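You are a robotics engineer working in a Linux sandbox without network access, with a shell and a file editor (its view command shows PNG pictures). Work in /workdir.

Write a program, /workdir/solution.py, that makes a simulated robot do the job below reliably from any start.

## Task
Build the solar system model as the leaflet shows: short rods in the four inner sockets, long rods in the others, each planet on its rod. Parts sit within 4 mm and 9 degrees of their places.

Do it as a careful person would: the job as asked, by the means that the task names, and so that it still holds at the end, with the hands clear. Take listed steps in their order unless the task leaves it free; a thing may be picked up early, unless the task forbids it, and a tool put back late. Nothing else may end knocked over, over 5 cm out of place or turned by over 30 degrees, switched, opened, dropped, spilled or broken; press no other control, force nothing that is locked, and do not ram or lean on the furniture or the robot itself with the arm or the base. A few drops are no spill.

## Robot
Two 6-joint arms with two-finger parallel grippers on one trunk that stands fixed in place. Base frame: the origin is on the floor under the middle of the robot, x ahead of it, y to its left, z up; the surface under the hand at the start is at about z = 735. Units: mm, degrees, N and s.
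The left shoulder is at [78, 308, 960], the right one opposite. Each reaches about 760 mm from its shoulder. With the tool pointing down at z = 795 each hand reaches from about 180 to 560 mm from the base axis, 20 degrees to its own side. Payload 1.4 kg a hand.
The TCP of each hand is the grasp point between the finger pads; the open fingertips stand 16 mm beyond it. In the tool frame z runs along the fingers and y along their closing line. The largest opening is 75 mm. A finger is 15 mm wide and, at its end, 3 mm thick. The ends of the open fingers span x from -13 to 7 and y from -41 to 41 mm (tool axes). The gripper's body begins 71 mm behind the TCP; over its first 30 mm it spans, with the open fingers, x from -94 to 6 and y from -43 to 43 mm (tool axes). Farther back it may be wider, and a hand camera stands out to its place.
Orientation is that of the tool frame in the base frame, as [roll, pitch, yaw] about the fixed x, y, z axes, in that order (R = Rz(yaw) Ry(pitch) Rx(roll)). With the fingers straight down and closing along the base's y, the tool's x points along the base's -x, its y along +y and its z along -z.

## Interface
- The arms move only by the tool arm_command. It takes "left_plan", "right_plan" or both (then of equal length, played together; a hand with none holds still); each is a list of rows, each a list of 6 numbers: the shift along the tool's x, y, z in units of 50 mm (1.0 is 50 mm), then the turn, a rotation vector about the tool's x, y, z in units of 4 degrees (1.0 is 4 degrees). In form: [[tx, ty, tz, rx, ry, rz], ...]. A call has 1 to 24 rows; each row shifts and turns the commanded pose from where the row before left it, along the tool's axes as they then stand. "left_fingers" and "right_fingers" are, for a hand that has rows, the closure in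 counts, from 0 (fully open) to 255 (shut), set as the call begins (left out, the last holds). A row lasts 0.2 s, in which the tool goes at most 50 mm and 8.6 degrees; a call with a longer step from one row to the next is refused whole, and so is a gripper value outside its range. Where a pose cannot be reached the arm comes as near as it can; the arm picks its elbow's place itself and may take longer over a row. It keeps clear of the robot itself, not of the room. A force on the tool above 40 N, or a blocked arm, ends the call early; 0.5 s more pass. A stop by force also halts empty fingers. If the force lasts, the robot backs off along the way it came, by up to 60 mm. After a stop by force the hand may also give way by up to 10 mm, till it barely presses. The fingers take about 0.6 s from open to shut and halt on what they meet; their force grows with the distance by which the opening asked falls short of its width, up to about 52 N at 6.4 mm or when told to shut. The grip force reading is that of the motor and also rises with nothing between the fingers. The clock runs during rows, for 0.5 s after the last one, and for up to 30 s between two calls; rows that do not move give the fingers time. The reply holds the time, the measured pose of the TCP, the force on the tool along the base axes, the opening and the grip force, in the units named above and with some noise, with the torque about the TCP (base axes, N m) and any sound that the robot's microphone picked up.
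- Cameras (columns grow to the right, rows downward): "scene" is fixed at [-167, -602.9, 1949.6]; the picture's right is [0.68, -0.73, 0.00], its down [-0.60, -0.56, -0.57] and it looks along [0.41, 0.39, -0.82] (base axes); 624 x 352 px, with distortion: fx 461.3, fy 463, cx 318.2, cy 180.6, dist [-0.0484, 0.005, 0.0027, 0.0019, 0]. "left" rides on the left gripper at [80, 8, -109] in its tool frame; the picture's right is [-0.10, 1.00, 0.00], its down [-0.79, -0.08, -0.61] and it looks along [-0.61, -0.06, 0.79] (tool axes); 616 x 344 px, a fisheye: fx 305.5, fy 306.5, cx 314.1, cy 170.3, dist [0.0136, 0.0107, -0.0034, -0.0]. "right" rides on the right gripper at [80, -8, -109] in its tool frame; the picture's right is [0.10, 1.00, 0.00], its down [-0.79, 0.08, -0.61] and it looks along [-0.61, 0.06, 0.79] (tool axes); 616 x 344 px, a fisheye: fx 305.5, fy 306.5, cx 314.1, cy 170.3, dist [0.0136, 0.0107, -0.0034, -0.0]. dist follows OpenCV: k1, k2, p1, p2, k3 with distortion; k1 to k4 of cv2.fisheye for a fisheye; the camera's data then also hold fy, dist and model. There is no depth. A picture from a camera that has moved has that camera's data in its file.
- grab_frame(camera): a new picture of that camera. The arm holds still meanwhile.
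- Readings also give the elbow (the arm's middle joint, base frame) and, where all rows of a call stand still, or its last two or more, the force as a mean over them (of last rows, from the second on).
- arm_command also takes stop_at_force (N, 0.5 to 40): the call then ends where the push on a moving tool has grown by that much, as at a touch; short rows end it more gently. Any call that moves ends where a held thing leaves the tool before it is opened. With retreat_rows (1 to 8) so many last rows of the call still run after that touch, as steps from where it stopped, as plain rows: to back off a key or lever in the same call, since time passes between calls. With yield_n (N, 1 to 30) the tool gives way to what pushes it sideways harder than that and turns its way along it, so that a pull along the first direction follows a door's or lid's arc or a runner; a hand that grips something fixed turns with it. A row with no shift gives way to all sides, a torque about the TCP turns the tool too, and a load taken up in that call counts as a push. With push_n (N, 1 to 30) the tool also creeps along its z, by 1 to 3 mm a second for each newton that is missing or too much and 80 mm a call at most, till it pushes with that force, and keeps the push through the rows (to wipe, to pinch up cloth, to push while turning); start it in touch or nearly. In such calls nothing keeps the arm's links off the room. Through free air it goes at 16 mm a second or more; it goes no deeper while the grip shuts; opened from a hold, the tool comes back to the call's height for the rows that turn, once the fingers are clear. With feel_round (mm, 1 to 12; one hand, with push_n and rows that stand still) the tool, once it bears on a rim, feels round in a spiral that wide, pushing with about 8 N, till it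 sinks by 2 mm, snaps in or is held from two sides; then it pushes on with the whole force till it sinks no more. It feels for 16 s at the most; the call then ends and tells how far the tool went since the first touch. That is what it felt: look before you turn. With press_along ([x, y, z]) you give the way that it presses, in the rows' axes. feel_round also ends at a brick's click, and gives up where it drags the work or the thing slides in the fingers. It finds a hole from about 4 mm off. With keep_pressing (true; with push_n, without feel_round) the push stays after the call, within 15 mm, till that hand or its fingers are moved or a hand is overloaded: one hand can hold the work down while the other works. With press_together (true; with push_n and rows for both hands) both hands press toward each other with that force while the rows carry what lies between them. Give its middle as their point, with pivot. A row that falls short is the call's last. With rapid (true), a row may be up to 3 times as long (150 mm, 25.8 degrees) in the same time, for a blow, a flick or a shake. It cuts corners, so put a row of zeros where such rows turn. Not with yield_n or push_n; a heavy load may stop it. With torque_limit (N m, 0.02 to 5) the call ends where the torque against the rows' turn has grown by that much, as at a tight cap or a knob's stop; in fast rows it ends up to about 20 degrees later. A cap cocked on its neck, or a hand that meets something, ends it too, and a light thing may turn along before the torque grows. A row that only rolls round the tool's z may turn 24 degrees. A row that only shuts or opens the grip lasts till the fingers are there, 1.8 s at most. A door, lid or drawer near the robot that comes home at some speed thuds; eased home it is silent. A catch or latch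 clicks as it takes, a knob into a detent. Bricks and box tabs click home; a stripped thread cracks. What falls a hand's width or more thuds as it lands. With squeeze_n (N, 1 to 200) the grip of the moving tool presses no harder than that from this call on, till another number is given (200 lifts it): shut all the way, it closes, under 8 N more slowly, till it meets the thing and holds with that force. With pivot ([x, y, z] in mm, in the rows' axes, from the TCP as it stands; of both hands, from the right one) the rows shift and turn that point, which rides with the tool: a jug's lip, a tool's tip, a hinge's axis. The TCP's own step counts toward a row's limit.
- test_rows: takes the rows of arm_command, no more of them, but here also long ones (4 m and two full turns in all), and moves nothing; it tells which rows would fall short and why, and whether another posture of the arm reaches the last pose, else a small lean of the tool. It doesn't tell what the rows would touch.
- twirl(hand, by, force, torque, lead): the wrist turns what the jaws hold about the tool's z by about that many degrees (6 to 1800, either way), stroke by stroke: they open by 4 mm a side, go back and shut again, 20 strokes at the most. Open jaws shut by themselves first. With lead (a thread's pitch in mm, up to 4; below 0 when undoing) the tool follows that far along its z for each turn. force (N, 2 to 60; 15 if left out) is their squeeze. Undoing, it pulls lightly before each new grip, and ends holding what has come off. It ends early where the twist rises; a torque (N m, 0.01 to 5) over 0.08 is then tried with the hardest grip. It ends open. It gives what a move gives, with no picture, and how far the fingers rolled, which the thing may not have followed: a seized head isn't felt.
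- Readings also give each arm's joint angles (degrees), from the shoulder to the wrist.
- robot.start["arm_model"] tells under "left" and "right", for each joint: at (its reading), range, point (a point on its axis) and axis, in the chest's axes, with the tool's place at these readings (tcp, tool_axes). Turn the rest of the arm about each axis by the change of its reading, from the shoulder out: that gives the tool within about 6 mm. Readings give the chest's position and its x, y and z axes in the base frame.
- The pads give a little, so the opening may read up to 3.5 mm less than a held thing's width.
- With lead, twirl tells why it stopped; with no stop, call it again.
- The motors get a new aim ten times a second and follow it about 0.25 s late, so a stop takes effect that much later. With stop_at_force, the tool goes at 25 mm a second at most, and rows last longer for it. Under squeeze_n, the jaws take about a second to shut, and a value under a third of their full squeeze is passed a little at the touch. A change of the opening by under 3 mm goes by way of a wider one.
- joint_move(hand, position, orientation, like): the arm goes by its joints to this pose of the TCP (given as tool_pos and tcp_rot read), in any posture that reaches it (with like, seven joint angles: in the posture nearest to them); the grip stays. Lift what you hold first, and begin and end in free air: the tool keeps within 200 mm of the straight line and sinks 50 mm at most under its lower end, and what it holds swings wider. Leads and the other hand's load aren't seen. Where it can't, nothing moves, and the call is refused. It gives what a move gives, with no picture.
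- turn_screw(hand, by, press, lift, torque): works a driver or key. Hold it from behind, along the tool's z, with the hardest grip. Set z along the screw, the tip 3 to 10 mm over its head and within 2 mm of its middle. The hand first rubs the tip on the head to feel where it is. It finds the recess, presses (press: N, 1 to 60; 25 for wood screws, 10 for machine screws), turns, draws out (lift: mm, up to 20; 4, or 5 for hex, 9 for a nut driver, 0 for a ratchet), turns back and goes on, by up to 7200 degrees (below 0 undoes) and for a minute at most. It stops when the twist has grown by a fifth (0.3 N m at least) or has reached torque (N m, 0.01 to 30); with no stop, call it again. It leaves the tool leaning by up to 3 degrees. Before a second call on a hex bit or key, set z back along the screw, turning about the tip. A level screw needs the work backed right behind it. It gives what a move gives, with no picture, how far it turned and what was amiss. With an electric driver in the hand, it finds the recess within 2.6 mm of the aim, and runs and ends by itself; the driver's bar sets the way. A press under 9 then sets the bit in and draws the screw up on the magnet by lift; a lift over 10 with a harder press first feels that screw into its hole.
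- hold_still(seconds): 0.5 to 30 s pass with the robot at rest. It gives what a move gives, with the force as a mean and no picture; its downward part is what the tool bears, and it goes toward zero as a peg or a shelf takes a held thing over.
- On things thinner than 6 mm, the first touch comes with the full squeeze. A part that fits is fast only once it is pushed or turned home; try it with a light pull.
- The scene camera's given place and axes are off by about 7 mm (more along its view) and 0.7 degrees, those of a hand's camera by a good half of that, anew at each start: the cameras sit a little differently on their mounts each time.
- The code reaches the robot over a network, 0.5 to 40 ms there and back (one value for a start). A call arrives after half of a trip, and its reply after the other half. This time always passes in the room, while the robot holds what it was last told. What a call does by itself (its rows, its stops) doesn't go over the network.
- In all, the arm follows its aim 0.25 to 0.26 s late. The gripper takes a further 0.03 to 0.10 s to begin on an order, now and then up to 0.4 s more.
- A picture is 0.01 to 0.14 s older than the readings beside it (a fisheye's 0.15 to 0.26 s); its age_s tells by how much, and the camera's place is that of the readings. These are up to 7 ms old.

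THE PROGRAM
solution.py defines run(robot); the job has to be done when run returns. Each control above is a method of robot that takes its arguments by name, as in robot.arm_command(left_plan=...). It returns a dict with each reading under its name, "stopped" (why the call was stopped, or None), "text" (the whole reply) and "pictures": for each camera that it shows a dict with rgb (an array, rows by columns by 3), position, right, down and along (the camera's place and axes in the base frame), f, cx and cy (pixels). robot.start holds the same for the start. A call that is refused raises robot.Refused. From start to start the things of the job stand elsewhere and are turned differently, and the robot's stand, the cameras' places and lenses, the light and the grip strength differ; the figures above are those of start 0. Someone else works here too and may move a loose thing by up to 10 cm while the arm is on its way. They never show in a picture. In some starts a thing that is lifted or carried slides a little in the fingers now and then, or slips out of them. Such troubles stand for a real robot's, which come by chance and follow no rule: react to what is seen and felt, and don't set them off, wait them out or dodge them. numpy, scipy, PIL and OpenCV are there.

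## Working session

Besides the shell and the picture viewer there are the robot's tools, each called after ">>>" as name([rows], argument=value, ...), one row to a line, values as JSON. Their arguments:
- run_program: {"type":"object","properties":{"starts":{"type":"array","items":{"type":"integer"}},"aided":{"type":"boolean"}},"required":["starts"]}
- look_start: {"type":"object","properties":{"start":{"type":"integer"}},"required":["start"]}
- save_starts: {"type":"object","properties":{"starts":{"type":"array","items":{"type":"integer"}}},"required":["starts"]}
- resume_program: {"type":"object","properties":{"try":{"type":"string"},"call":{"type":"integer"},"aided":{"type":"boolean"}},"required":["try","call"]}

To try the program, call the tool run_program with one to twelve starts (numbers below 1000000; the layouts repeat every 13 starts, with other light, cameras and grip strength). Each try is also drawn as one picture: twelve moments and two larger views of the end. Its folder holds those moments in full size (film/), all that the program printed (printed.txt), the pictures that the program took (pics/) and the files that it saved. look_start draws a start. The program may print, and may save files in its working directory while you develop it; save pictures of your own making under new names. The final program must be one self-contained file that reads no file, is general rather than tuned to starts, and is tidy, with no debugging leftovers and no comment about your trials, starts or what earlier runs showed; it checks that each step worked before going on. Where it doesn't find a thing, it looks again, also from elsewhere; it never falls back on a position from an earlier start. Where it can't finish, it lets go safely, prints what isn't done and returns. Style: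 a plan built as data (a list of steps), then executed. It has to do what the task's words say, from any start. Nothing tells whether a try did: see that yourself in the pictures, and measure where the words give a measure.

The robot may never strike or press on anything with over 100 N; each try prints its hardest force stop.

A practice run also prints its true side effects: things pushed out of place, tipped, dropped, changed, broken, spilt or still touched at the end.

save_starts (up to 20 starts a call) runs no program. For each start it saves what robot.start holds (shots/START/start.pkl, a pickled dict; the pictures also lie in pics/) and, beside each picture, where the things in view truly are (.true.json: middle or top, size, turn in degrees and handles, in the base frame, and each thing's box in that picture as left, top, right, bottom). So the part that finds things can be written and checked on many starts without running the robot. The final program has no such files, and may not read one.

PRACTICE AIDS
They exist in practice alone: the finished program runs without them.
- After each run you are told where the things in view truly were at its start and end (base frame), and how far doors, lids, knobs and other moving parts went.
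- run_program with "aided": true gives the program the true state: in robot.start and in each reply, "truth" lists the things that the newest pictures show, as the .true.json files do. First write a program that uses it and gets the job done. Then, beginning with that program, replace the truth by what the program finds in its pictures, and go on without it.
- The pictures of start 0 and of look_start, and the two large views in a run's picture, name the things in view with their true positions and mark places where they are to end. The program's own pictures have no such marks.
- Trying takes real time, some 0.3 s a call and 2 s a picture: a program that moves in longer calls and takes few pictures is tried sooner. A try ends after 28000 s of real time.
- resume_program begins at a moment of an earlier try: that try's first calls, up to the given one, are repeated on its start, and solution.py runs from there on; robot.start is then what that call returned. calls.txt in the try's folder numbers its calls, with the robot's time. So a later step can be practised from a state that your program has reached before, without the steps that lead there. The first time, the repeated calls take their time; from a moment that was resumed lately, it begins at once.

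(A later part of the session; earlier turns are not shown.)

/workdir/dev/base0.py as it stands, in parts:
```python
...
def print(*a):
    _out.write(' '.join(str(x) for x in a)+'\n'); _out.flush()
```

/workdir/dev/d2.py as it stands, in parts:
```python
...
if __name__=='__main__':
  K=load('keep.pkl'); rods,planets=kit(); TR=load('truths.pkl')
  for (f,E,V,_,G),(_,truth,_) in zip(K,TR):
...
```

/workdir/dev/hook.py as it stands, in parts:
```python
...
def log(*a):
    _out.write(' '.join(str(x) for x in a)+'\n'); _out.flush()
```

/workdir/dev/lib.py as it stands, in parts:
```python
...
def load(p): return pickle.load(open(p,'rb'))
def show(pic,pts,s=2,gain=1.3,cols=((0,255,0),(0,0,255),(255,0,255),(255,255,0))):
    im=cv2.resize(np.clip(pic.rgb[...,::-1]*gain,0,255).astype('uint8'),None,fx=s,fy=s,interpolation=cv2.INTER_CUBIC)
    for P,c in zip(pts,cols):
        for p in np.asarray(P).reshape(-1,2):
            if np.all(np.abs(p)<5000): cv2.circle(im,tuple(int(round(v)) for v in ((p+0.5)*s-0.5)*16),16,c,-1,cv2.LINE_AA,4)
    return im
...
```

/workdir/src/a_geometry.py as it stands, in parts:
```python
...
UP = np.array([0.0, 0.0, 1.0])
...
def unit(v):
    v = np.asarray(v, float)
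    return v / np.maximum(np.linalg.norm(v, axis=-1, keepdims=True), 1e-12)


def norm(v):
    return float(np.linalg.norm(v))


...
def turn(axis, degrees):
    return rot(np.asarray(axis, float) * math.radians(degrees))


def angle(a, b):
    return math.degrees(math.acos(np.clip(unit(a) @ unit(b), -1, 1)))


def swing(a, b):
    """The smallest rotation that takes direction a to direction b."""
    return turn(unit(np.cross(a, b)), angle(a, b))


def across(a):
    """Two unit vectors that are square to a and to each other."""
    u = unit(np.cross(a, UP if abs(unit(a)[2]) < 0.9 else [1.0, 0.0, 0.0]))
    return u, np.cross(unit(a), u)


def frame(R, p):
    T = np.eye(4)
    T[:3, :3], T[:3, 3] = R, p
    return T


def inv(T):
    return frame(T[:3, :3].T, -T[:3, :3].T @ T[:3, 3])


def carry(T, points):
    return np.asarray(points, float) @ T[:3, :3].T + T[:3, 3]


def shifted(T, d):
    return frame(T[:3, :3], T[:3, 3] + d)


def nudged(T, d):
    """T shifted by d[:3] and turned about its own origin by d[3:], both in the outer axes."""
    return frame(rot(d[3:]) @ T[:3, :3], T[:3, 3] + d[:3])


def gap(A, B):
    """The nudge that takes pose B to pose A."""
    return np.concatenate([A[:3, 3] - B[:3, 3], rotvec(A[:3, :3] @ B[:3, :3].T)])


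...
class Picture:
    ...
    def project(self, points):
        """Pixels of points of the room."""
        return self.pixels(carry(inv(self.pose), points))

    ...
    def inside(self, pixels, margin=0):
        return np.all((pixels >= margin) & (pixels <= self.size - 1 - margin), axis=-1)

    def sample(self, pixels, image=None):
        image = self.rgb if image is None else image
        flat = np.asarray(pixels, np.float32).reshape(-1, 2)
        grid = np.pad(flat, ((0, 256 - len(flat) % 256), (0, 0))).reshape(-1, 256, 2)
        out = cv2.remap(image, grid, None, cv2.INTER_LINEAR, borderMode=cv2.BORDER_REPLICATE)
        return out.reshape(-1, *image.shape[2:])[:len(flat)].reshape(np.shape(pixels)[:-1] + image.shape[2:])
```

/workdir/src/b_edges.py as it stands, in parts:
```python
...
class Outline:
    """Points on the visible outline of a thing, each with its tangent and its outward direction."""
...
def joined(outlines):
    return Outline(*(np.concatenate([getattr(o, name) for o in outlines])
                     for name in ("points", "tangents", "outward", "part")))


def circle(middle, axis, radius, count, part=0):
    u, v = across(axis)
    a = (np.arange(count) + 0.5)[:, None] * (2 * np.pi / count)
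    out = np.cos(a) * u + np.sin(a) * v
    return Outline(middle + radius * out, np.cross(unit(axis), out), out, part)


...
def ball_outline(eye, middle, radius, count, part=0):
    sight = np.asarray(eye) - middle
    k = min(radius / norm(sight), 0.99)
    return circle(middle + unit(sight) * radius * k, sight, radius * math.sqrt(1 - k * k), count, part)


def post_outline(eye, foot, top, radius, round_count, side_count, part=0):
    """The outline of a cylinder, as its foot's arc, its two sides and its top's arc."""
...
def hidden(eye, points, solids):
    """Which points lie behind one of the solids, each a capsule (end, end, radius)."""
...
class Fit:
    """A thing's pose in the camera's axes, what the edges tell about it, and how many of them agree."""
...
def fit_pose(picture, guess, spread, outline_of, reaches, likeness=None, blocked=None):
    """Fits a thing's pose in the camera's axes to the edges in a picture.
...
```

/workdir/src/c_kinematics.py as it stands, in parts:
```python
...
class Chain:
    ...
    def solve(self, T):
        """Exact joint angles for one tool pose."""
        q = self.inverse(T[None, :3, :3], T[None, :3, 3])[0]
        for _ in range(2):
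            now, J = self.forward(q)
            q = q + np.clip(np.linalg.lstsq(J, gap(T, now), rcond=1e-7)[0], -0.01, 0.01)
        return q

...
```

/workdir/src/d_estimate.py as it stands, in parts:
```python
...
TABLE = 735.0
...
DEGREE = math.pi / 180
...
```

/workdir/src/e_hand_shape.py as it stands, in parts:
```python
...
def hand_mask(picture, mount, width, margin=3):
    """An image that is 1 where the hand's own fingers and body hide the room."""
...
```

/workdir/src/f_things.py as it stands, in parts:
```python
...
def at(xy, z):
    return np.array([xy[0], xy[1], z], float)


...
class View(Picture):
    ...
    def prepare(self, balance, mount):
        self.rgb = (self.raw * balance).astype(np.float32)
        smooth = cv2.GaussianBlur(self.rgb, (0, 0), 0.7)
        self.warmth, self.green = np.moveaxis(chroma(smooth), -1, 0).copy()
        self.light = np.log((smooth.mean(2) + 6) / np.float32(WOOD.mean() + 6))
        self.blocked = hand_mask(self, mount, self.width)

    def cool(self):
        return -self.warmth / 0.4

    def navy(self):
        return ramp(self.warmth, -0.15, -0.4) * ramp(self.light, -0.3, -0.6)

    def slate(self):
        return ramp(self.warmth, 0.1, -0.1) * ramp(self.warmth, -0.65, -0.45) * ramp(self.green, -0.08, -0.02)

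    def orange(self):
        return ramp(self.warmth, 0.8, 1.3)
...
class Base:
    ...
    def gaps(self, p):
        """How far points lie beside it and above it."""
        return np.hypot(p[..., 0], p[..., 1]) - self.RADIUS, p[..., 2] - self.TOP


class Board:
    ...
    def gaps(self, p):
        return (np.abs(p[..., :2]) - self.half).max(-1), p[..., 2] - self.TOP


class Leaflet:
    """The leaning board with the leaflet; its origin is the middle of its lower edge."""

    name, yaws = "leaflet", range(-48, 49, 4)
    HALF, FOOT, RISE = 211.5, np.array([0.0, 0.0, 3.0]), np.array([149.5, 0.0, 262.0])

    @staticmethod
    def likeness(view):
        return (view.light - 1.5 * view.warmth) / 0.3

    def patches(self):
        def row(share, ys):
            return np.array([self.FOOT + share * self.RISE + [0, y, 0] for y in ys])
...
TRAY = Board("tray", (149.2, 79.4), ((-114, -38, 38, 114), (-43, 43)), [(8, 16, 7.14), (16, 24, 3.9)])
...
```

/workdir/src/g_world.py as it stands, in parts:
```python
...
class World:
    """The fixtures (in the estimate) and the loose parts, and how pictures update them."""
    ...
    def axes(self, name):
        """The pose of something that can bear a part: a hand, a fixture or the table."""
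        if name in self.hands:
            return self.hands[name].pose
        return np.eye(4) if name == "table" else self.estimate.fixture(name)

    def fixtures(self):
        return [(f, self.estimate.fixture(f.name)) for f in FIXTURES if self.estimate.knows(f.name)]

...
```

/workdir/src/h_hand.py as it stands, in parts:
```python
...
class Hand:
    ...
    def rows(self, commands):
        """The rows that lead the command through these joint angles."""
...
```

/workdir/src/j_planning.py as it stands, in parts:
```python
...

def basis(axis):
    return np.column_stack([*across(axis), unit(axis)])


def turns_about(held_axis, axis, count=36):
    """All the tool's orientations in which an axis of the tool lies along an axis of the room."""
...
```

View /workdir/v/a.png

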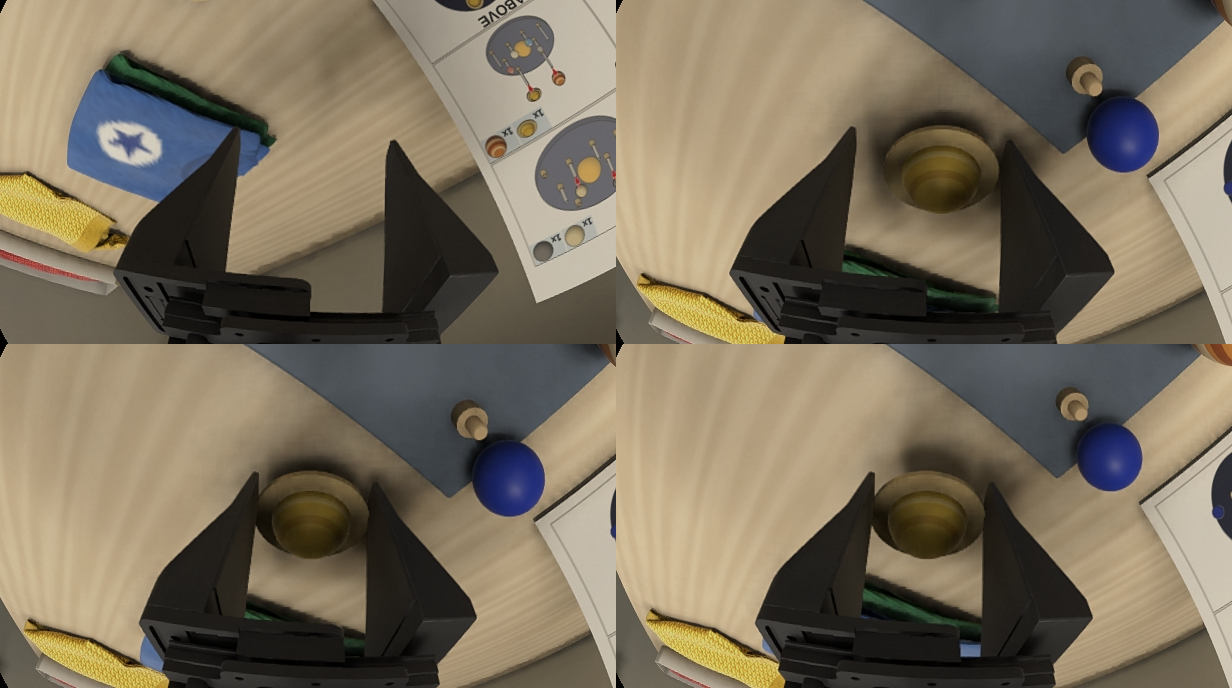

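```bash
cd /workdir; cat > src/i_parts.py <<'E'


# ---------------------------------------------------------------- the loose parts

class Part:
    """A rod or a planet. Its middle and its upward axis are kept in the axes of what bears it."""

    def __init__(self, name):
        self.name, self.bearer = name, None
        self.fitted = False

    def put(self, world, bearer, middle, axis, fitted=False):
        """fitted says that it sits in a holder or socket, or on a peg or rod."""
        T = inv(world.axes(bearer))
        self.bearer, self.middle, self.axis, self.fitted = bearer, carry(T, middle), T[:3, :3] @ unit(axis), fitted

    def where(self, world):
        T = world.axes(self.bearer)
        return carry(T, self.middle), T[:3, :3] @ self.axis

    def solids(self, world):
        return self.capsules(*self.where(world)) if self.bearer else []

    def balls(self):
        """Balls that cover the part, in the axes of what bears it."""
        return np.array([[*point, radius] for a, b, radius in self.capsules(self.middle, self.axis)
                         for point in np.linspace(a, b, int(norm(b - a) / 10) + 1)])


class Rod(Part):
    """A steel rod; drop is its foot's distance from its middle, and depth how far the foot goes into a socket."""

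    radius, width, level_grip, depth = 4.0, 8.0, True, 15.6
    CONTACT, GRIP = np.array([-1.0, 0.0, 6.0]), 18.0

    def __init__(self, name, length):
        super().__init__(name)
        self.length, self.drop = length, length / 2

    def capsules(self, middle, axis):
        return [(middle - axis * (self.drop - 2), middle + axis * (self.drop - 2), self.radius)]

    def held_middle(self, axis):
        """Where its middle lies in the tool's axes when it is held with this axis."""
        return self.CONTACT - axis * (self.drop - self.GRIP)

    def outline(self, eye):
        edges = post_outline(eye, -UP * self.drop, UP * self.drop, self.radius, 20, int(self.length / 2))
        return joined([Outline(e.points, e.tangents, e.outward, part) for part, e in enumerate(edges)])


class Planet(Part):
    """A ball with a flat, in which the hole for the rod is; drop is the flat's distance from the middle.

    Each of its colours is the middle and the spread of warmth, green and light.
    """

    FLAT, HOLE, depth = 7.0, 4.5, 11.0

    def __init__(self, name, radius, *colours, ring=0.0):
        super().__init__(name)
        self.radius, self.colours, self.ring = radius, colours, ring
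        self.drop = math.sqrt(radius ** 2 - self.FLAT ** 2)
        self.width, self.level_grip = 2 * max(radius, ring), ring > 0

    def capsules(self, middle, axis):
        rim = circle(middle, axis, self.ring - 2, 12).points if self.ring else np.zeros((0, 3))
        return [(middle, middle, self.radius)] + [(a, b, 2.5) for a, b in zip(rim, np.roll(rim, 1, 0))]

    def held_middle(self, axis):
        depth = max(19.5 - self.drop, 2.0)
        return np.array([0.4 * depth - 2.5, 0.0, depth])

    def likeness(self, view):
        channels = (view.warmth, view.green, view.light)
        far = np.min([sum(((c - m) / s) ** 2 for c, m, s in zip(channels, *colour)) for colour in self.colours], 0)
        return np.float32(1 / (1 + (far / 6) ** 2))

    def outline(self, eye):
        ball = ball_outline(eye, np.zeros(3), self.radius, 72)
        ball = ball[ball.points[:, 2] > -self.drop]
        if not self.ring:
            return ball
        rim = joined(post_outline(eye, -UP * 1.25, UP * 1.25, self.ring, 100, 0, 1))
        share = eye[2] / (eye[2] - ball.points[:, 2:])
        behind = (share[:, 0] < 1) & (np.linalg.norm(eye + share * (ball.points - eye), axis=1) < self.ring + 2)
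        return joined([ball[~behind], rim[~hidden(eye, rim.points, [(np.zeros(3), np.zeros(3), self.radius + 1)])]])


def kit():
    rods = [Rod("short rod", 60.0) for _ in range(4)] + [Rod("long rod", 95.0) for _ in range(4)]
    planets = [Planet("Mercury", 12.0, ((0.14, 0.01, -0.40), (0.09, 0.025, 0.35))),
               Planet("Venus", 15.5, ((0.31, 0.072, 0.10), (0.06, 0.018, 0.30))),
               Planet("Earth", 16.0, ((-0.80, 0.09, -0.55), (0.28, 0.07, 0.45)),
                      ((-0.05, 0.50, -0.65), (0.17, 0.20, 0.45))),
               Planet("Mars", 13.5, ((1.20, -0.28, -0.62), (0.35, 0.10, 0.45))),
               Planet("Jupiter", 25.0, ((0.86, 0.065, -0.20), (0.28, 0.05, 0.35))),
               Planet("Saturn", 20.0, ((0.95, 0.30, -0.15), (0.20, 0.07, 0.40)), ring=29.0),
               Planet("Uranus", 18.5, ((-0.61, 0.38, -0.27), (0.15, 0.06, 0.40))),
               Planet("Neptune", 17.5, ((-0.95, -0.31, -0.65), (0.22, 0.06, 0.45)))]
    return rods, {planet.name: planet for planet in planets}
E
git mv 2>/dev/null; mv src/j_planning.py src/l_planning.py
cat > src/j_finding.py <<'E'


# ---------------------------------------------------------------- finding the loose parts in pictures

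def floor_under(world, points):
    """The height of what a part would lie on at these places; not a number where none can lie."""
    points = points * [1, 1, 0] + UP * TABLE
    floor = np.full(len(points), TABLE)
    for fixture, T in world.fixtures():
        own = carry(inv(T), points)
        floor[fixture.gaps(own)[0] < 0] += fixture.TOP
        for xy in TRAY.places if fixture is TRAY else ():
            floor[np.linalg.norm(own - at(xy, 0), axis=1) < 9] = TABLE + TRAY.posts[0][1]
    return floor


def in_sight(view, points, solids, margin=8):
    pixels = view.project(points)
    seen = view.inside(pixels, margin) & (view.sample(pixels, view.blocked) < 0.5)
    seen[seen] = ~hidden(view.pose[:3, 3], points[seen], solids)
    return seen


def doubled(directions):
    x, y = np.moveaxis(unit(directions), -1, 0)
    return np.stack([x * x - y * y, 2 * x * y], -1)


def ball_scores(view, planet, middles):
    """How much each of these places looks like the planet: its colours within a round edge (1 at best)."""
    like, pixels, scores = planet.likeness(view), view.project(middles), np.zeros(len(middles))
    i = np.flatnonzero(view.sample(pixels, cv2.blur(like, (13, 13))) > 0.1)
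    sight = unit(middles[i] - view.pose[:3, 3])
    u = unit(np.cross(sight, view.pose[:3, 1]))
    U, V = (view.project(middles[i] + planet.radius * w) - pixels[i] for w in (u, np.cross(sight, u)))
    a = np.arange(20)[:, None] * (np.pi / 10)
    spokes, pixels = np.cos(a) * U[:, None] + np.sin(a) * V[:, None], pixels[i, None]
    colour = np.mean([view.sample(pixels + k * spokes, like).mean(1) for k in (0.4, 0.75)], 0)
    edge = np.mean([np.sum(view.sample(pixels + k * spokes, view.grain()) * doubled(spokes), -1).mean(1)
                    for k in (0.88, 1.05)], 0)
    scores[i] = colour * np.maximum(edge, 0)
    return scores


def fit_part(world, view, part, pose, mm, degrees, reaches, outline=None):
    """Fits a part's outline to a picture. The poses, the fit's too, are in the room's axes."""
    solids = [(carry(inv(pose), a), carry(inv(pose), b), radius) for a, b, radius in world.solids([part])]

    def outline_of(eye):
        edges = (outline or part.outline)(eye)
        return edges[~hidden(eye, edges.points, solids)]

    R = np.kron(np.eye(2), view.pose[:3, :3])
    spread = np.diag(np.concatenate([np.broadcast_to(mm, 3), np.full(3, degrees * DEGREE)]) ** 2)
    fit = fit_pose(view, inv(view.pose) @ pose, R.T @ spread @ R, outline_of, reaches, None, view.blocked)
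    return Fit(view.pose @ fit.pose, fit.seen, fit.parts, R @ fit.information @ R.T, R @ fit.pull)


def agreed(fits, pose, mm, degrees, slack):
    """The pose on which a guess and fits agree; slack is how far the fits' cameras may be off, in mm."""
    information = np.diag(np.concatenate([np.broadcast_to(mm, 3), np.full(3, degrees * DEGREE)]) ** -2.0)
    pull = np.zeros(6)
    for fit in fits:
        soften = np.linalg.inv(np.eye(6) + fit.information * np.repeat([slack, slack * 0.3 * DEGREE], 3) ** 2)
        information = information + soften @ fit.information
        pull += soften @ (fit.pull + fit.information @ gap(fit.pose, pose))
    return nudged(pose, np.linalg.solve(information, pull))


def measure_planet(world, views, planet, middle, axis=UP):
    """A planet's pose near this place by its edges, and how sure it is that the planet is there (1 at best)."""
    solids, pose = world.solids([planet]), frame(basis(axis), middle)
    views = [view for view in views if in_sight(view, middle[None], solids)[0]]
    degrees, fits, scores = (25.0 if planet.ring else 0.1), [], []
    for view in views:
        tilts = [np.eye(3)] + [turn(unit(way), 38) for way in circle(np.zeros(3), UP, 1, 8).points if planet.ring]
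        fit = max((fit_part(world, view, planet, frame(R @ pose[:3, :3], middle), (4, 4, 3), degrees, (8, 5, 3, 2))
                   for R in tilts), key=lambda fit: fit.share)
        scores.append(ball_scores(view, planet, fit.pose[None, :3, 3])[0] * min(fit.share / 0.7, 1))
        if scores[-1] > 0.2:
            fits.append(fit)
    if planet.ring and fits:
        pose[:3, :3] = max(fits, key=lambda fit: fit.hits).pose[:3, :3]
        fits = [fit for fit in fits if angle(fit.pose[:3, 2], pose[:3, 2]) < 15]
        for fit in fits:
            fit.pose[:3, :3] = swing(pose[:3, 2], fit.pose[:3, 2]) @ pose[:3, :3]
    return agreed(fits, pose, (6, 6, 1.5), degrees, 1.0), sum(scores) / (len(scores) + 0.3)


def search_planet(world, views, planet, cell=4.0):
    """The likeliest pose of a loose planet in these views, and how sure it is."""
    grid = np.mgrid[120:860:cell, -720:620:cell, 0:1].transpose(1, 2, 3, 0)[:, :, 0]
    middles = grid.reshape(-1, 3) + UP * (floor_under(world, grid.reshape(-1, 3)) + planet.drop)[:, None]
    solids = world.solids([planet])
    free = np.isfinite(middles[:, 2])
    for a, b, radius in solids:
        free &= (radius < 10) | (np.linalg.norm(middles - a, axis=1) > 0.8 * (radius + planet.radius))
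    total, count = np.zeros((2, *grid.shape[:2]))
    for view in views:
        seen, scores = free.copy(), np.zeros(len(middles))
        seen[free] = in_sight(view, middles[free], [solid for solid in solids if solid[2] > 10])
        scores[seen] = ball_scores(view, planet, middles[seen])
        scores = scores.reshape(total.shape)
        total += ndimage.maximum_filter(scores, 3) + 0.3 * scores
        count += seen.reshape(total.shape)
    scores, found = total.ravel() / (count.ravel() + 0.5) * free, []
    while len(found) < 5 and scores.max() > 0.6 * max([0.2] + [sure for _, sure in found]):
        middle = middles[np.argmax(scores)]
        found.append(measure_planet(world, views, planet, middle))
        scores[~(np.linalg.norm(middles - middle, axis=1) > 20)] = 0
    return max(found, key=lambda option: option[1], default=(None, 0.0))
E
python3 - <<'E'
p='/workdir/src/f_things.py'; s=open(p).read()
s=s.replace('''        self.blocked = hand_mask(self, mount, self.width)
''','''        self.blocked = hand_mask(self, mount, self.width)
        self._grain = None

    def grain(self):
        """The direction across the edges at each pixel, as a vector of the doubled angle; 0 where there are none."""
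        if self._grain is None:
            logs = cv2.GaussianBlur(np.log(self.rgb + 12), (0, 0), 0.9)
            gx, gy = (cv2.Sobel(logs, -1, *order) / 8 for order in ((1, 0), (0, 1)))
            xx, yy, xy = (cv2.GaussianBlur(m.mean(2), (0, 0), 1.2) for m in (gx * gx, gy * gy, gx * gy))
            self._grain = np.dstack([xx - yy, 2 * xy]) / (xx + yy + np.float32(0.008) ** 2)[..., None]
        return self._grain
''')
s=s.replace('''    HALF, FOOT, RISE = 211.5,''','''    TOP = math.nan
    HALF, FOOT, RISE = 211.5,''')
open(p,'w').write(s)
p='/workdir/src/l_planning.py'; s=open(p).read()
b='''def basis(axis):
    return np.column_stack([*across(axis), unit(axis)])


'''
s=s.replace(b,''); open(p,'w').write(s)
p='/workdir/src/a_geometry.py'; s=open(p).read()
s=s.replace('def frame(R, p):',b+'def frame(R, p):'); open(p,'w').write(s)
E
cd dev; cat > d3.py <<'E'
from lib import *
import time
K=load('keep.pkl'); TR=load('truths.pkl'); rows=[]
for (f,E,V,_,G),(_,truth,_) in zip(K,TR):
    t0=time.time(); W=World(E); rods,planets=kit(); W.parts=list(planets.values()); s=f[14:25]; row=[]
    for v in V: v._grain=None
    for n in ('Uranus','Neptune','Saturn','Mars','Jupiter','Earth','Mercury','Venus'):
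        p=planets[n]; T,sure=search_planet(W,V,p); p.put(W,'table',T[:3,3],T[:3,2])
        e=norm((T[:3,3]-carry(inv(G),truth[n]['centre']))[:2]); s+=f' {n[:3]} {sure:.2f} e{e:.1f}'+(f' t{angle(T[:3,2],UP):.0f}' if p.ring else '')
        v=min([v for v in V if in_sight(v,T[None,:3,3],[])[0]],key=lambda v:norm(v.pose[:3,3]-T[:3,3]))
        im=show(v,[v.project(carry(T,p.outline(carry(inv(T),v.pose[:3,3])).points[::3]))],2,1.1); h=55; x,y=(v.project(T[:3,3])*2).astype(int); row.append(np.pad(im,((h,h),(h,h),(0,0)))[y:y+2*h,x:x+2*h])
    rows.append(np.vstack(row)); s+=' | 2nd'
    for n in ('Mercury','Venus','Earth','Neptune'):
        p=planets[n]; d=Planet('x',p.radius); d.put(W,'table',*p.where(W)); W.parts.append(d); s+=f' {search_planet(W,V,p)[1]:.2f}'
    print(s,round(time.time()-t0,1))
cv2.imwrite('/workdir/v/a.png',np.hstack(rows))
E
python3 d3.py
```

```text
008_start13 Ura 0.73 e2.8 Nep 0.76 e6.0 Sat 0.52 e4.0 t2 Mar 0.53 e3.5 Jup 0.51 e2.8 Ear 0.41 e3.1 Mer 0.29 e379.5 Ven 0.66 e4.3 | 2nd 0.27 0.18 0.13 0.00 16.2
007_start1/ Ura 0.55 e2.1 Nep 0.66 e18.5 Sat 0.47 e1.7 t2 Mar 0.57 e1.6 Jup 0.46 e2.4 Ear 0.33 e1.6 Mer 0.43 e1.7 Ven 0.27 e5.3 | 2nd 0.30 0.21 0.11 0.00 15.5
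008_start15 Ura 0.65 e1.8 Nep 0.65 e10.9 Sat 0.63 e2.4 t2 Mar 0.48 e2.1 Jup 0.43 e3.1 Ear 0.38 e1.7 Mer 0.42 e0.4 Ven 0.31 e4.6 | 2nd 0.00 0.19 0.11 0.00 16.7
008_start16 Ura 0.69 e1.6 Nep 0.50 e5.5 Sat 0.72 e2.7 t40 Mar 0.53 e0.9 Jup 0.48 e4.9 Ear 0.41 e1.4 Mer 0.60 e1.1 Ven 0.33 e5.0 | 2nd 0.19 0.23 0.11 0.00 15.9
007_start4/ Ura 0.52 e3.5 Nep 0.67 e595.3 Sat 0.67 e2.0 t1 Mar 0.50 e1.3 Jup 0.46 e3.3 Ear 0.32 e3.1 Mer 0.57 e2.0 Ven 0.25 e4.5 | 2nd 0.30 0.22 0.11 0.36 15.9
008_start18 Ura 0.60 e1.1 Nep 0.59 e2.8 Sat 0.52 e3.2 t3 Mar 0.60 e0.6 Jup 0.51 e3.3 Ear 0.40 e1.1 Mer 0.60 e1.8 Ven 0.64 e2.2 | 2nd 0.30 0.19 0.14 0.00 15.5
008_start19 Ura 0.70 e1.6 Nep 0.79 e6.1 Sat 0.53 e3.7 t0 Mar 0.35 e2.4 Jup 0.45 e6.4 Ear 0.22 e8.5 Mer 0.40 e2.9 Ven 0.60 e0.9 | 2nd 0.14 0.23 0.15 0.00 15.5
008_start20 Ura 0.57 e0.6 Nep 0.69 e19.0 Sat 0.70 e1.9 t1 Mar 0.46 e1.5 Jup 0.51 e2.2 Ear 0.43 e3.3 Mer 0.64 e2.8 Ven 0.22 e6.1 | 2nd 0.00 0.21 0.11 0.00 16.5
008_start21 Ura 0.63 e2.2 Nep 0.68 e14.4 Sat 0.63 e2.7 t2 Mar 0.63 e4.3 Jup 0.45 e1.1 Ear 0.41 e4.3 Mer 0.42 e3.7 Ven 0.32 e4.2 | 2nd 0.21 0.29 0.14 0.00 15.4
008_start22 Ura 0.56 e1.7 Nep 0.81 e5.7 Sat 0.64 e3.0 t0 Mar 0.56 e2.2 Jup 0.46 e2.1 Ear 0.50 e3.4 Mer 0.28 e3.1 Ven 0.32 e3.2 | 2nd 0.16 0.20 0.23 0.00 15.3
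008_start23 Ura 0.53 e3.5 Nep 0.79 e3.4 Sat 0.63 e3.4 t1 Mar 0.45 e3.8 Jup 0.35 e4.1 Ear 0.30 e4.3 Mer 0.58 e3.4 Ven 0.45 e2.4 | 2nd 0.26 0.16 0.11 0.00 16.8
008_start24 Ura 0.65 e3.5 Nep 0.75 e1.7 Sat 0.69 e2.6 t1 Mar 0.63 e3.4 Jup 0.42 e3.8 Ear 0.36 e1.0 Mer 0.29 e356.2 Ven 0.29 e6.7 | 2nd 0.28 0.16 0.11 0.31 17.6
008_start25 Ura 0.65 e1.9 Nep 0.80 e20.3 Sat 0.61 e2.5 t2 Mar 0.52 e0.7 Jup 0.52 e2.8 Ear 0.39 e4.5 Mer 0.62 e1.4 Ven 0.58 e1.9 | 2nd 0.00 0.18 0.15 0.00 17.5
```

View /workdir/v/a.png

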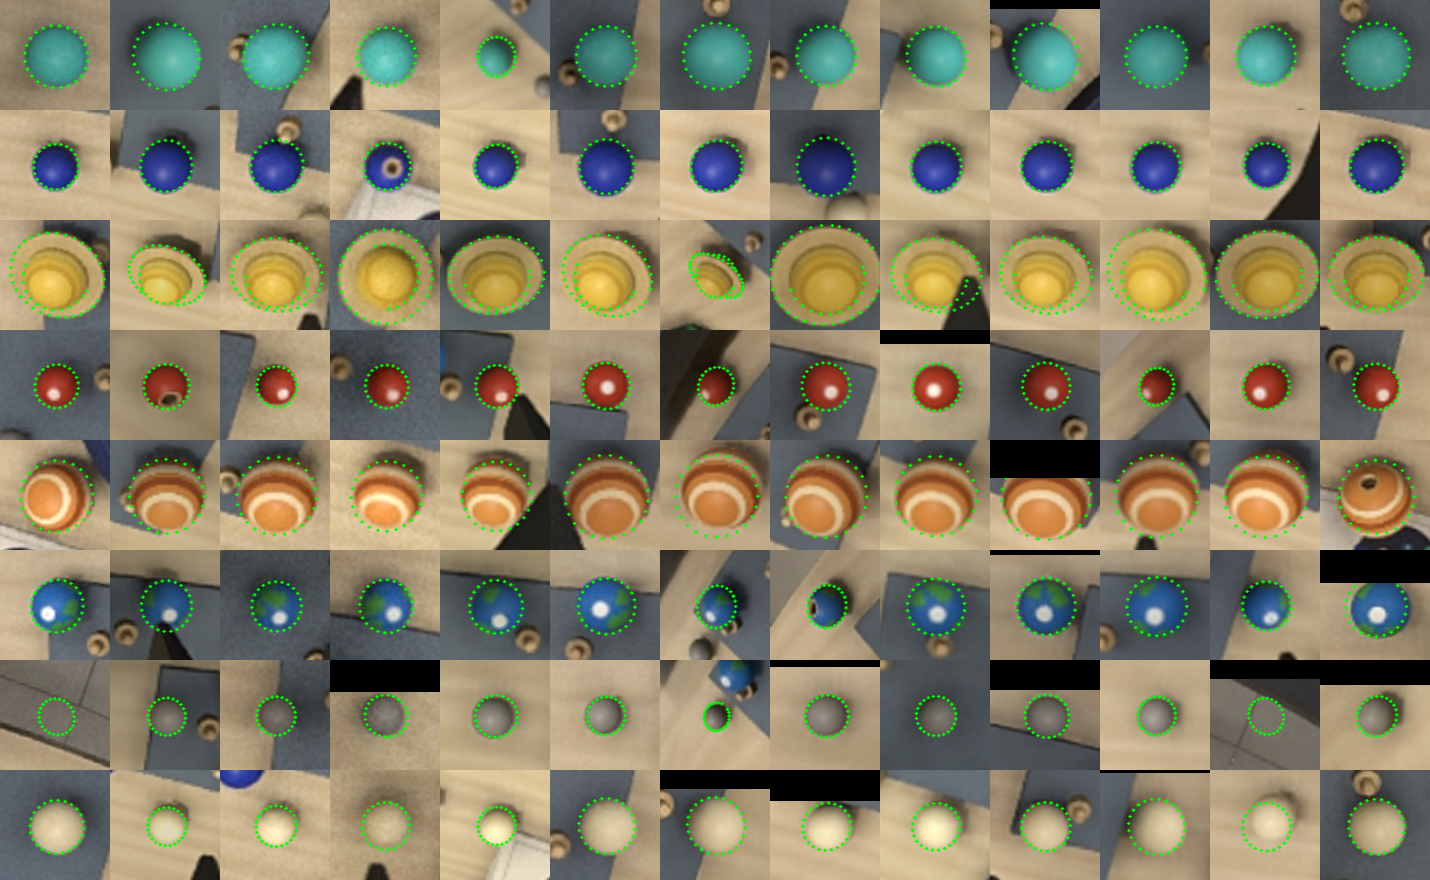

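```bash
cd /workdir; python3 - <<'E'
p='/workdir/src/j_finding.py'; s=open(p).read()
old=s[s.index("def fit_part("):s.index("def agreed(")]
new='''def slide(view, pose, outline, mm):
    """The pose, shifted across the line of sight by up to mm, at which the outline lies best on edges."""
    points = carry(pose, outline.points)
    pixels = view.project(points)
    normals = -doubled(view.project(points + outline.tangents @ pose[:3, :3].T) - pixels)
    ways = np.array(across(pose[:3, 3] - view.pose[:3, 3]))
    slopes = np.array([view.project(points + way) - pixels for way in ways])
    steps = np.mgrid[-1:1:21j, -1:1:21j].reshape(2, -1).T * mm
    moved = pixels + np.einsum("si,ink->snk", steps, slopes)
    seen = view.inside(moved, 2) & (view.sample(moved, view.blocked) < 0.5)
    match = np.sum(np.sum(view.sample(moved, view.grain()) * normals, -1) * seen, 1) / (seen.sum(1) + 5)
    return shifted(pose, steps[np.argmax(match - 0.04 * np.sum(steps ** 2, 1) / mm ** 2)] @ ways)


def fit_part(world, view, part, pose, mm, degrees, outline=None):
    """Fits a part's outline to a picture. The poses, the fit's too, are in the room's axes."""
    solids = [(carry(inv(pose), a), carry(inv(pose), b), radius) for a, b, radius in world.solids([part])]

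    def outline_of(eye):
        edges = (outline or part.outline)(eye)
        return edges[~hidden(eye, edges.points, solids)]

    guess = slide(view, pose, outline_of(carry(inv(pose), view.pose[:3, 3])), 2 * np.max(mm))
    R = np.kron(np.eye(2), view.pose[:3, :3])
    spread = np.diag(np.concatenate([np.broadcast_to(mm, 3), np.full(3, degrees * DEGREE)]) ** 2)
    reaches = (6, 4, 3, 2) if degrees > 10 else (3, 2, 2)
    fit = fit_pose(view, inv(view.pose) @ guess, R.T @ spread @ R, outline_of, reaches, None, view.blocked)
    return Fit(view.pose @ fit.pose, fit.seen, fit.parts, R @ fit.information @ R.T, R @ fit.pull)


'''
s=s.replace(old,new).replace("(4, 4, 3), degrees, (8, 5, 3, 2))","(4, 4, 3), degrees)").replace("np.mgrid[120:860","np.mgrid[160:860")
s=s.replace('''    colour = np.mean([view.sample(pixels + k * spokes, like).mean(1) for k in (0.4, 0.75)], 0)
''','''    core, limb, around = (view.sample(pixels + k * spokes, like).mean(1) for k in (0.4, 0.75, 1.3))
''').replace("scores[i] = colour * np.maximum(edge, 0)","scores[i] = (core + limb) / 2 * np.maximum(edge, 0) * (1 + 0.5 * (limb - around))")
open(p,'w').write(s)
p='/workdir/src/f_things.py'; s=open(p).read()
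s=s.replace("logs = cv2.GaussianBlur(np.log(self.rgb + 12), (0, 0), 0.9)","logs = np.log(self.rgb + 12)\n            logs = cv2.GaussianBlur(3 * logs - 2 * logs.mean(2, keepdims=True), (0, 0), 0.9)")
s=s.replace("np.float32(0.008) ** 2","np.float32(0.012) ** 2")
open(p,'w').write(s)
E
cd dev; python3 d3.py
```

```text
008_start13 Ura 1.16 e2.8 Nep 1.12 e6.0 Sat 0.76 e4.0 t3 Mar 0.86 e3.5 Jup 0.74 e5.9 Ear 0.55 e3.1 Mer 0.33 e1.8 Ven 1.00 e4.3 | 2nd 0.23 0.24 0.16 0.00 17.1
007_start1/ Ura 1.12 e1.2 Nep 1.13 e18.5 Sat 0.64 e1.7 t2 Mar 0.89 e0.7 Jup 0.67 e0.4 Ear 0.46 e1.6 Mer 0.51 e1.0 Ven 0.35 e4.7 | 2nd 0.34 0.21 0.18 0.00 15.7
008_start15 Ura 1.16 e1.8 Nep 1.05 e10.9 Sat 0.91 e2.3 t2 Mar 0.88 e1.1 Jup 0.67 e3.7 Ear 0.51 e0.5 Mer 0.56 e0.4 Ven 0.35 e2.1 | 2nd 0.13 0.22 0.13 0.00 15.2
008_start16 Ura 1.13 e1.7 Nep 0.70 e5.5 Sat 1.06 e2.4 t40 Mar 0.83 e0.9 Jup 0.62 e5.4 Ear 0.69 e0.8 Mer 0.73 e1.1 Ven 0.36 e2.8 | 2nd 0.20 0.23 0.16 0.00 17.1
007_start4/ Ura 0.81 e3.5 Nep 0.93 e595.3 Sat 0.97 e2.0 t1 Mar 0.88 e0.7 Jup 0.59 e5.5 Ear 0.51 e2.2 Mer 0.71 e2.0 Ven 0.37 e5.3 | 2nd 0.18 0.25 0.17 0.00 18.4
008_start18 Ura 1.05 e1.0 Nep 0.88 e5.2 Sat 0.80 e3.6 t2 Mar 0.91 e0.7 Jup 0.80 e2.7 Ear 0.57 e1.1 Mer 0.73 e2.0 Ven 0.91 e2.6 | 2nd 0.25 0.22 0.14 0.00 16.5
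008_start19 Ura 1.15 e1.6 Nep 1.17 e6.1 Sat 0.75 e3.5 t1 Mar 0.54 e2.4 Jup 0.56 e6.3 Ear 0.41 e4.0 Mer 0.42 e3.3 Ven 0.79 e0.9 | 2nd 0.19 0.22 0.17 0.00 17.3
008_start20 Ura 1.03 e0.6 Nep 1.15 e19.0 Sat 1.01 e2.1 t1 Mar 0.94 e2.1 Jup 0.78 e1.9 Ear 0.49 e3.4 Mer 0.78 e2.8 Ven 0.24 e6.2 | 2nd 0.14 0.21 0.16 0.00 19.6
008_start21 Ura 1.10 e2.2 Nep 1.01 e14.4 Sat 0.92 e2.6 t2 Mar 0.92 e4.3 Jup 0.69 e4.2 Ear 0.58 e4.2 Mer 0.47 e5.9 Ven 0.34 e2.3 | 2nd 0.15 0.33 0.16 0.00 18.2
008_start22 Ura 1.02 e1.7 Nep 1.20 e5.7 Sat 0.93 e3.3 t1 Mar 0.91 e2.3 Jup 0.69 e2.0 Ear 0.66 e3.4 Mer 0.34 e3.1 Ven 0.40 e2.4 | 2nd 0.18 0.23 0.15 0.00 17.6
008_start23 Ura 0.96 e3.5 Nep 1.18 e3.4 Sat 0.92 e5.4 t2 Mar 0.67 e3.8 Jup 0.61 e3.9 Ear 0.49 e3.1 Mer 0.73 e3.4 Ven 0.54 e3.8 | 2nd 0.18 0.20 0.16 0.00 17.4
008_start24 Ura 1.02 e3.5 Nep 1.09 e1.7 Sat 1.00 e2.6 t1 Mar 0.90 e3.4 Jup 0.69 e2.8 Ear 0.54 e1.1 Mer 0.35 e6.5 Ven 0.31 e4.2 | 2nd 0.00 0.25 0.13 0.00 18.0
008_start25 Ura 1.11 e1.9 Nep 1.18 e20.2 Sat 0.89 e2.4 t1 Mar 0.89 e0.7 Jup 0.75 e2.7 Ear 0.55 e4.5 Mer 0.79 e1.4 Ven 0.83 e1.9 | 2nd 0.28 0.21 0.15 0.00 17.6
```

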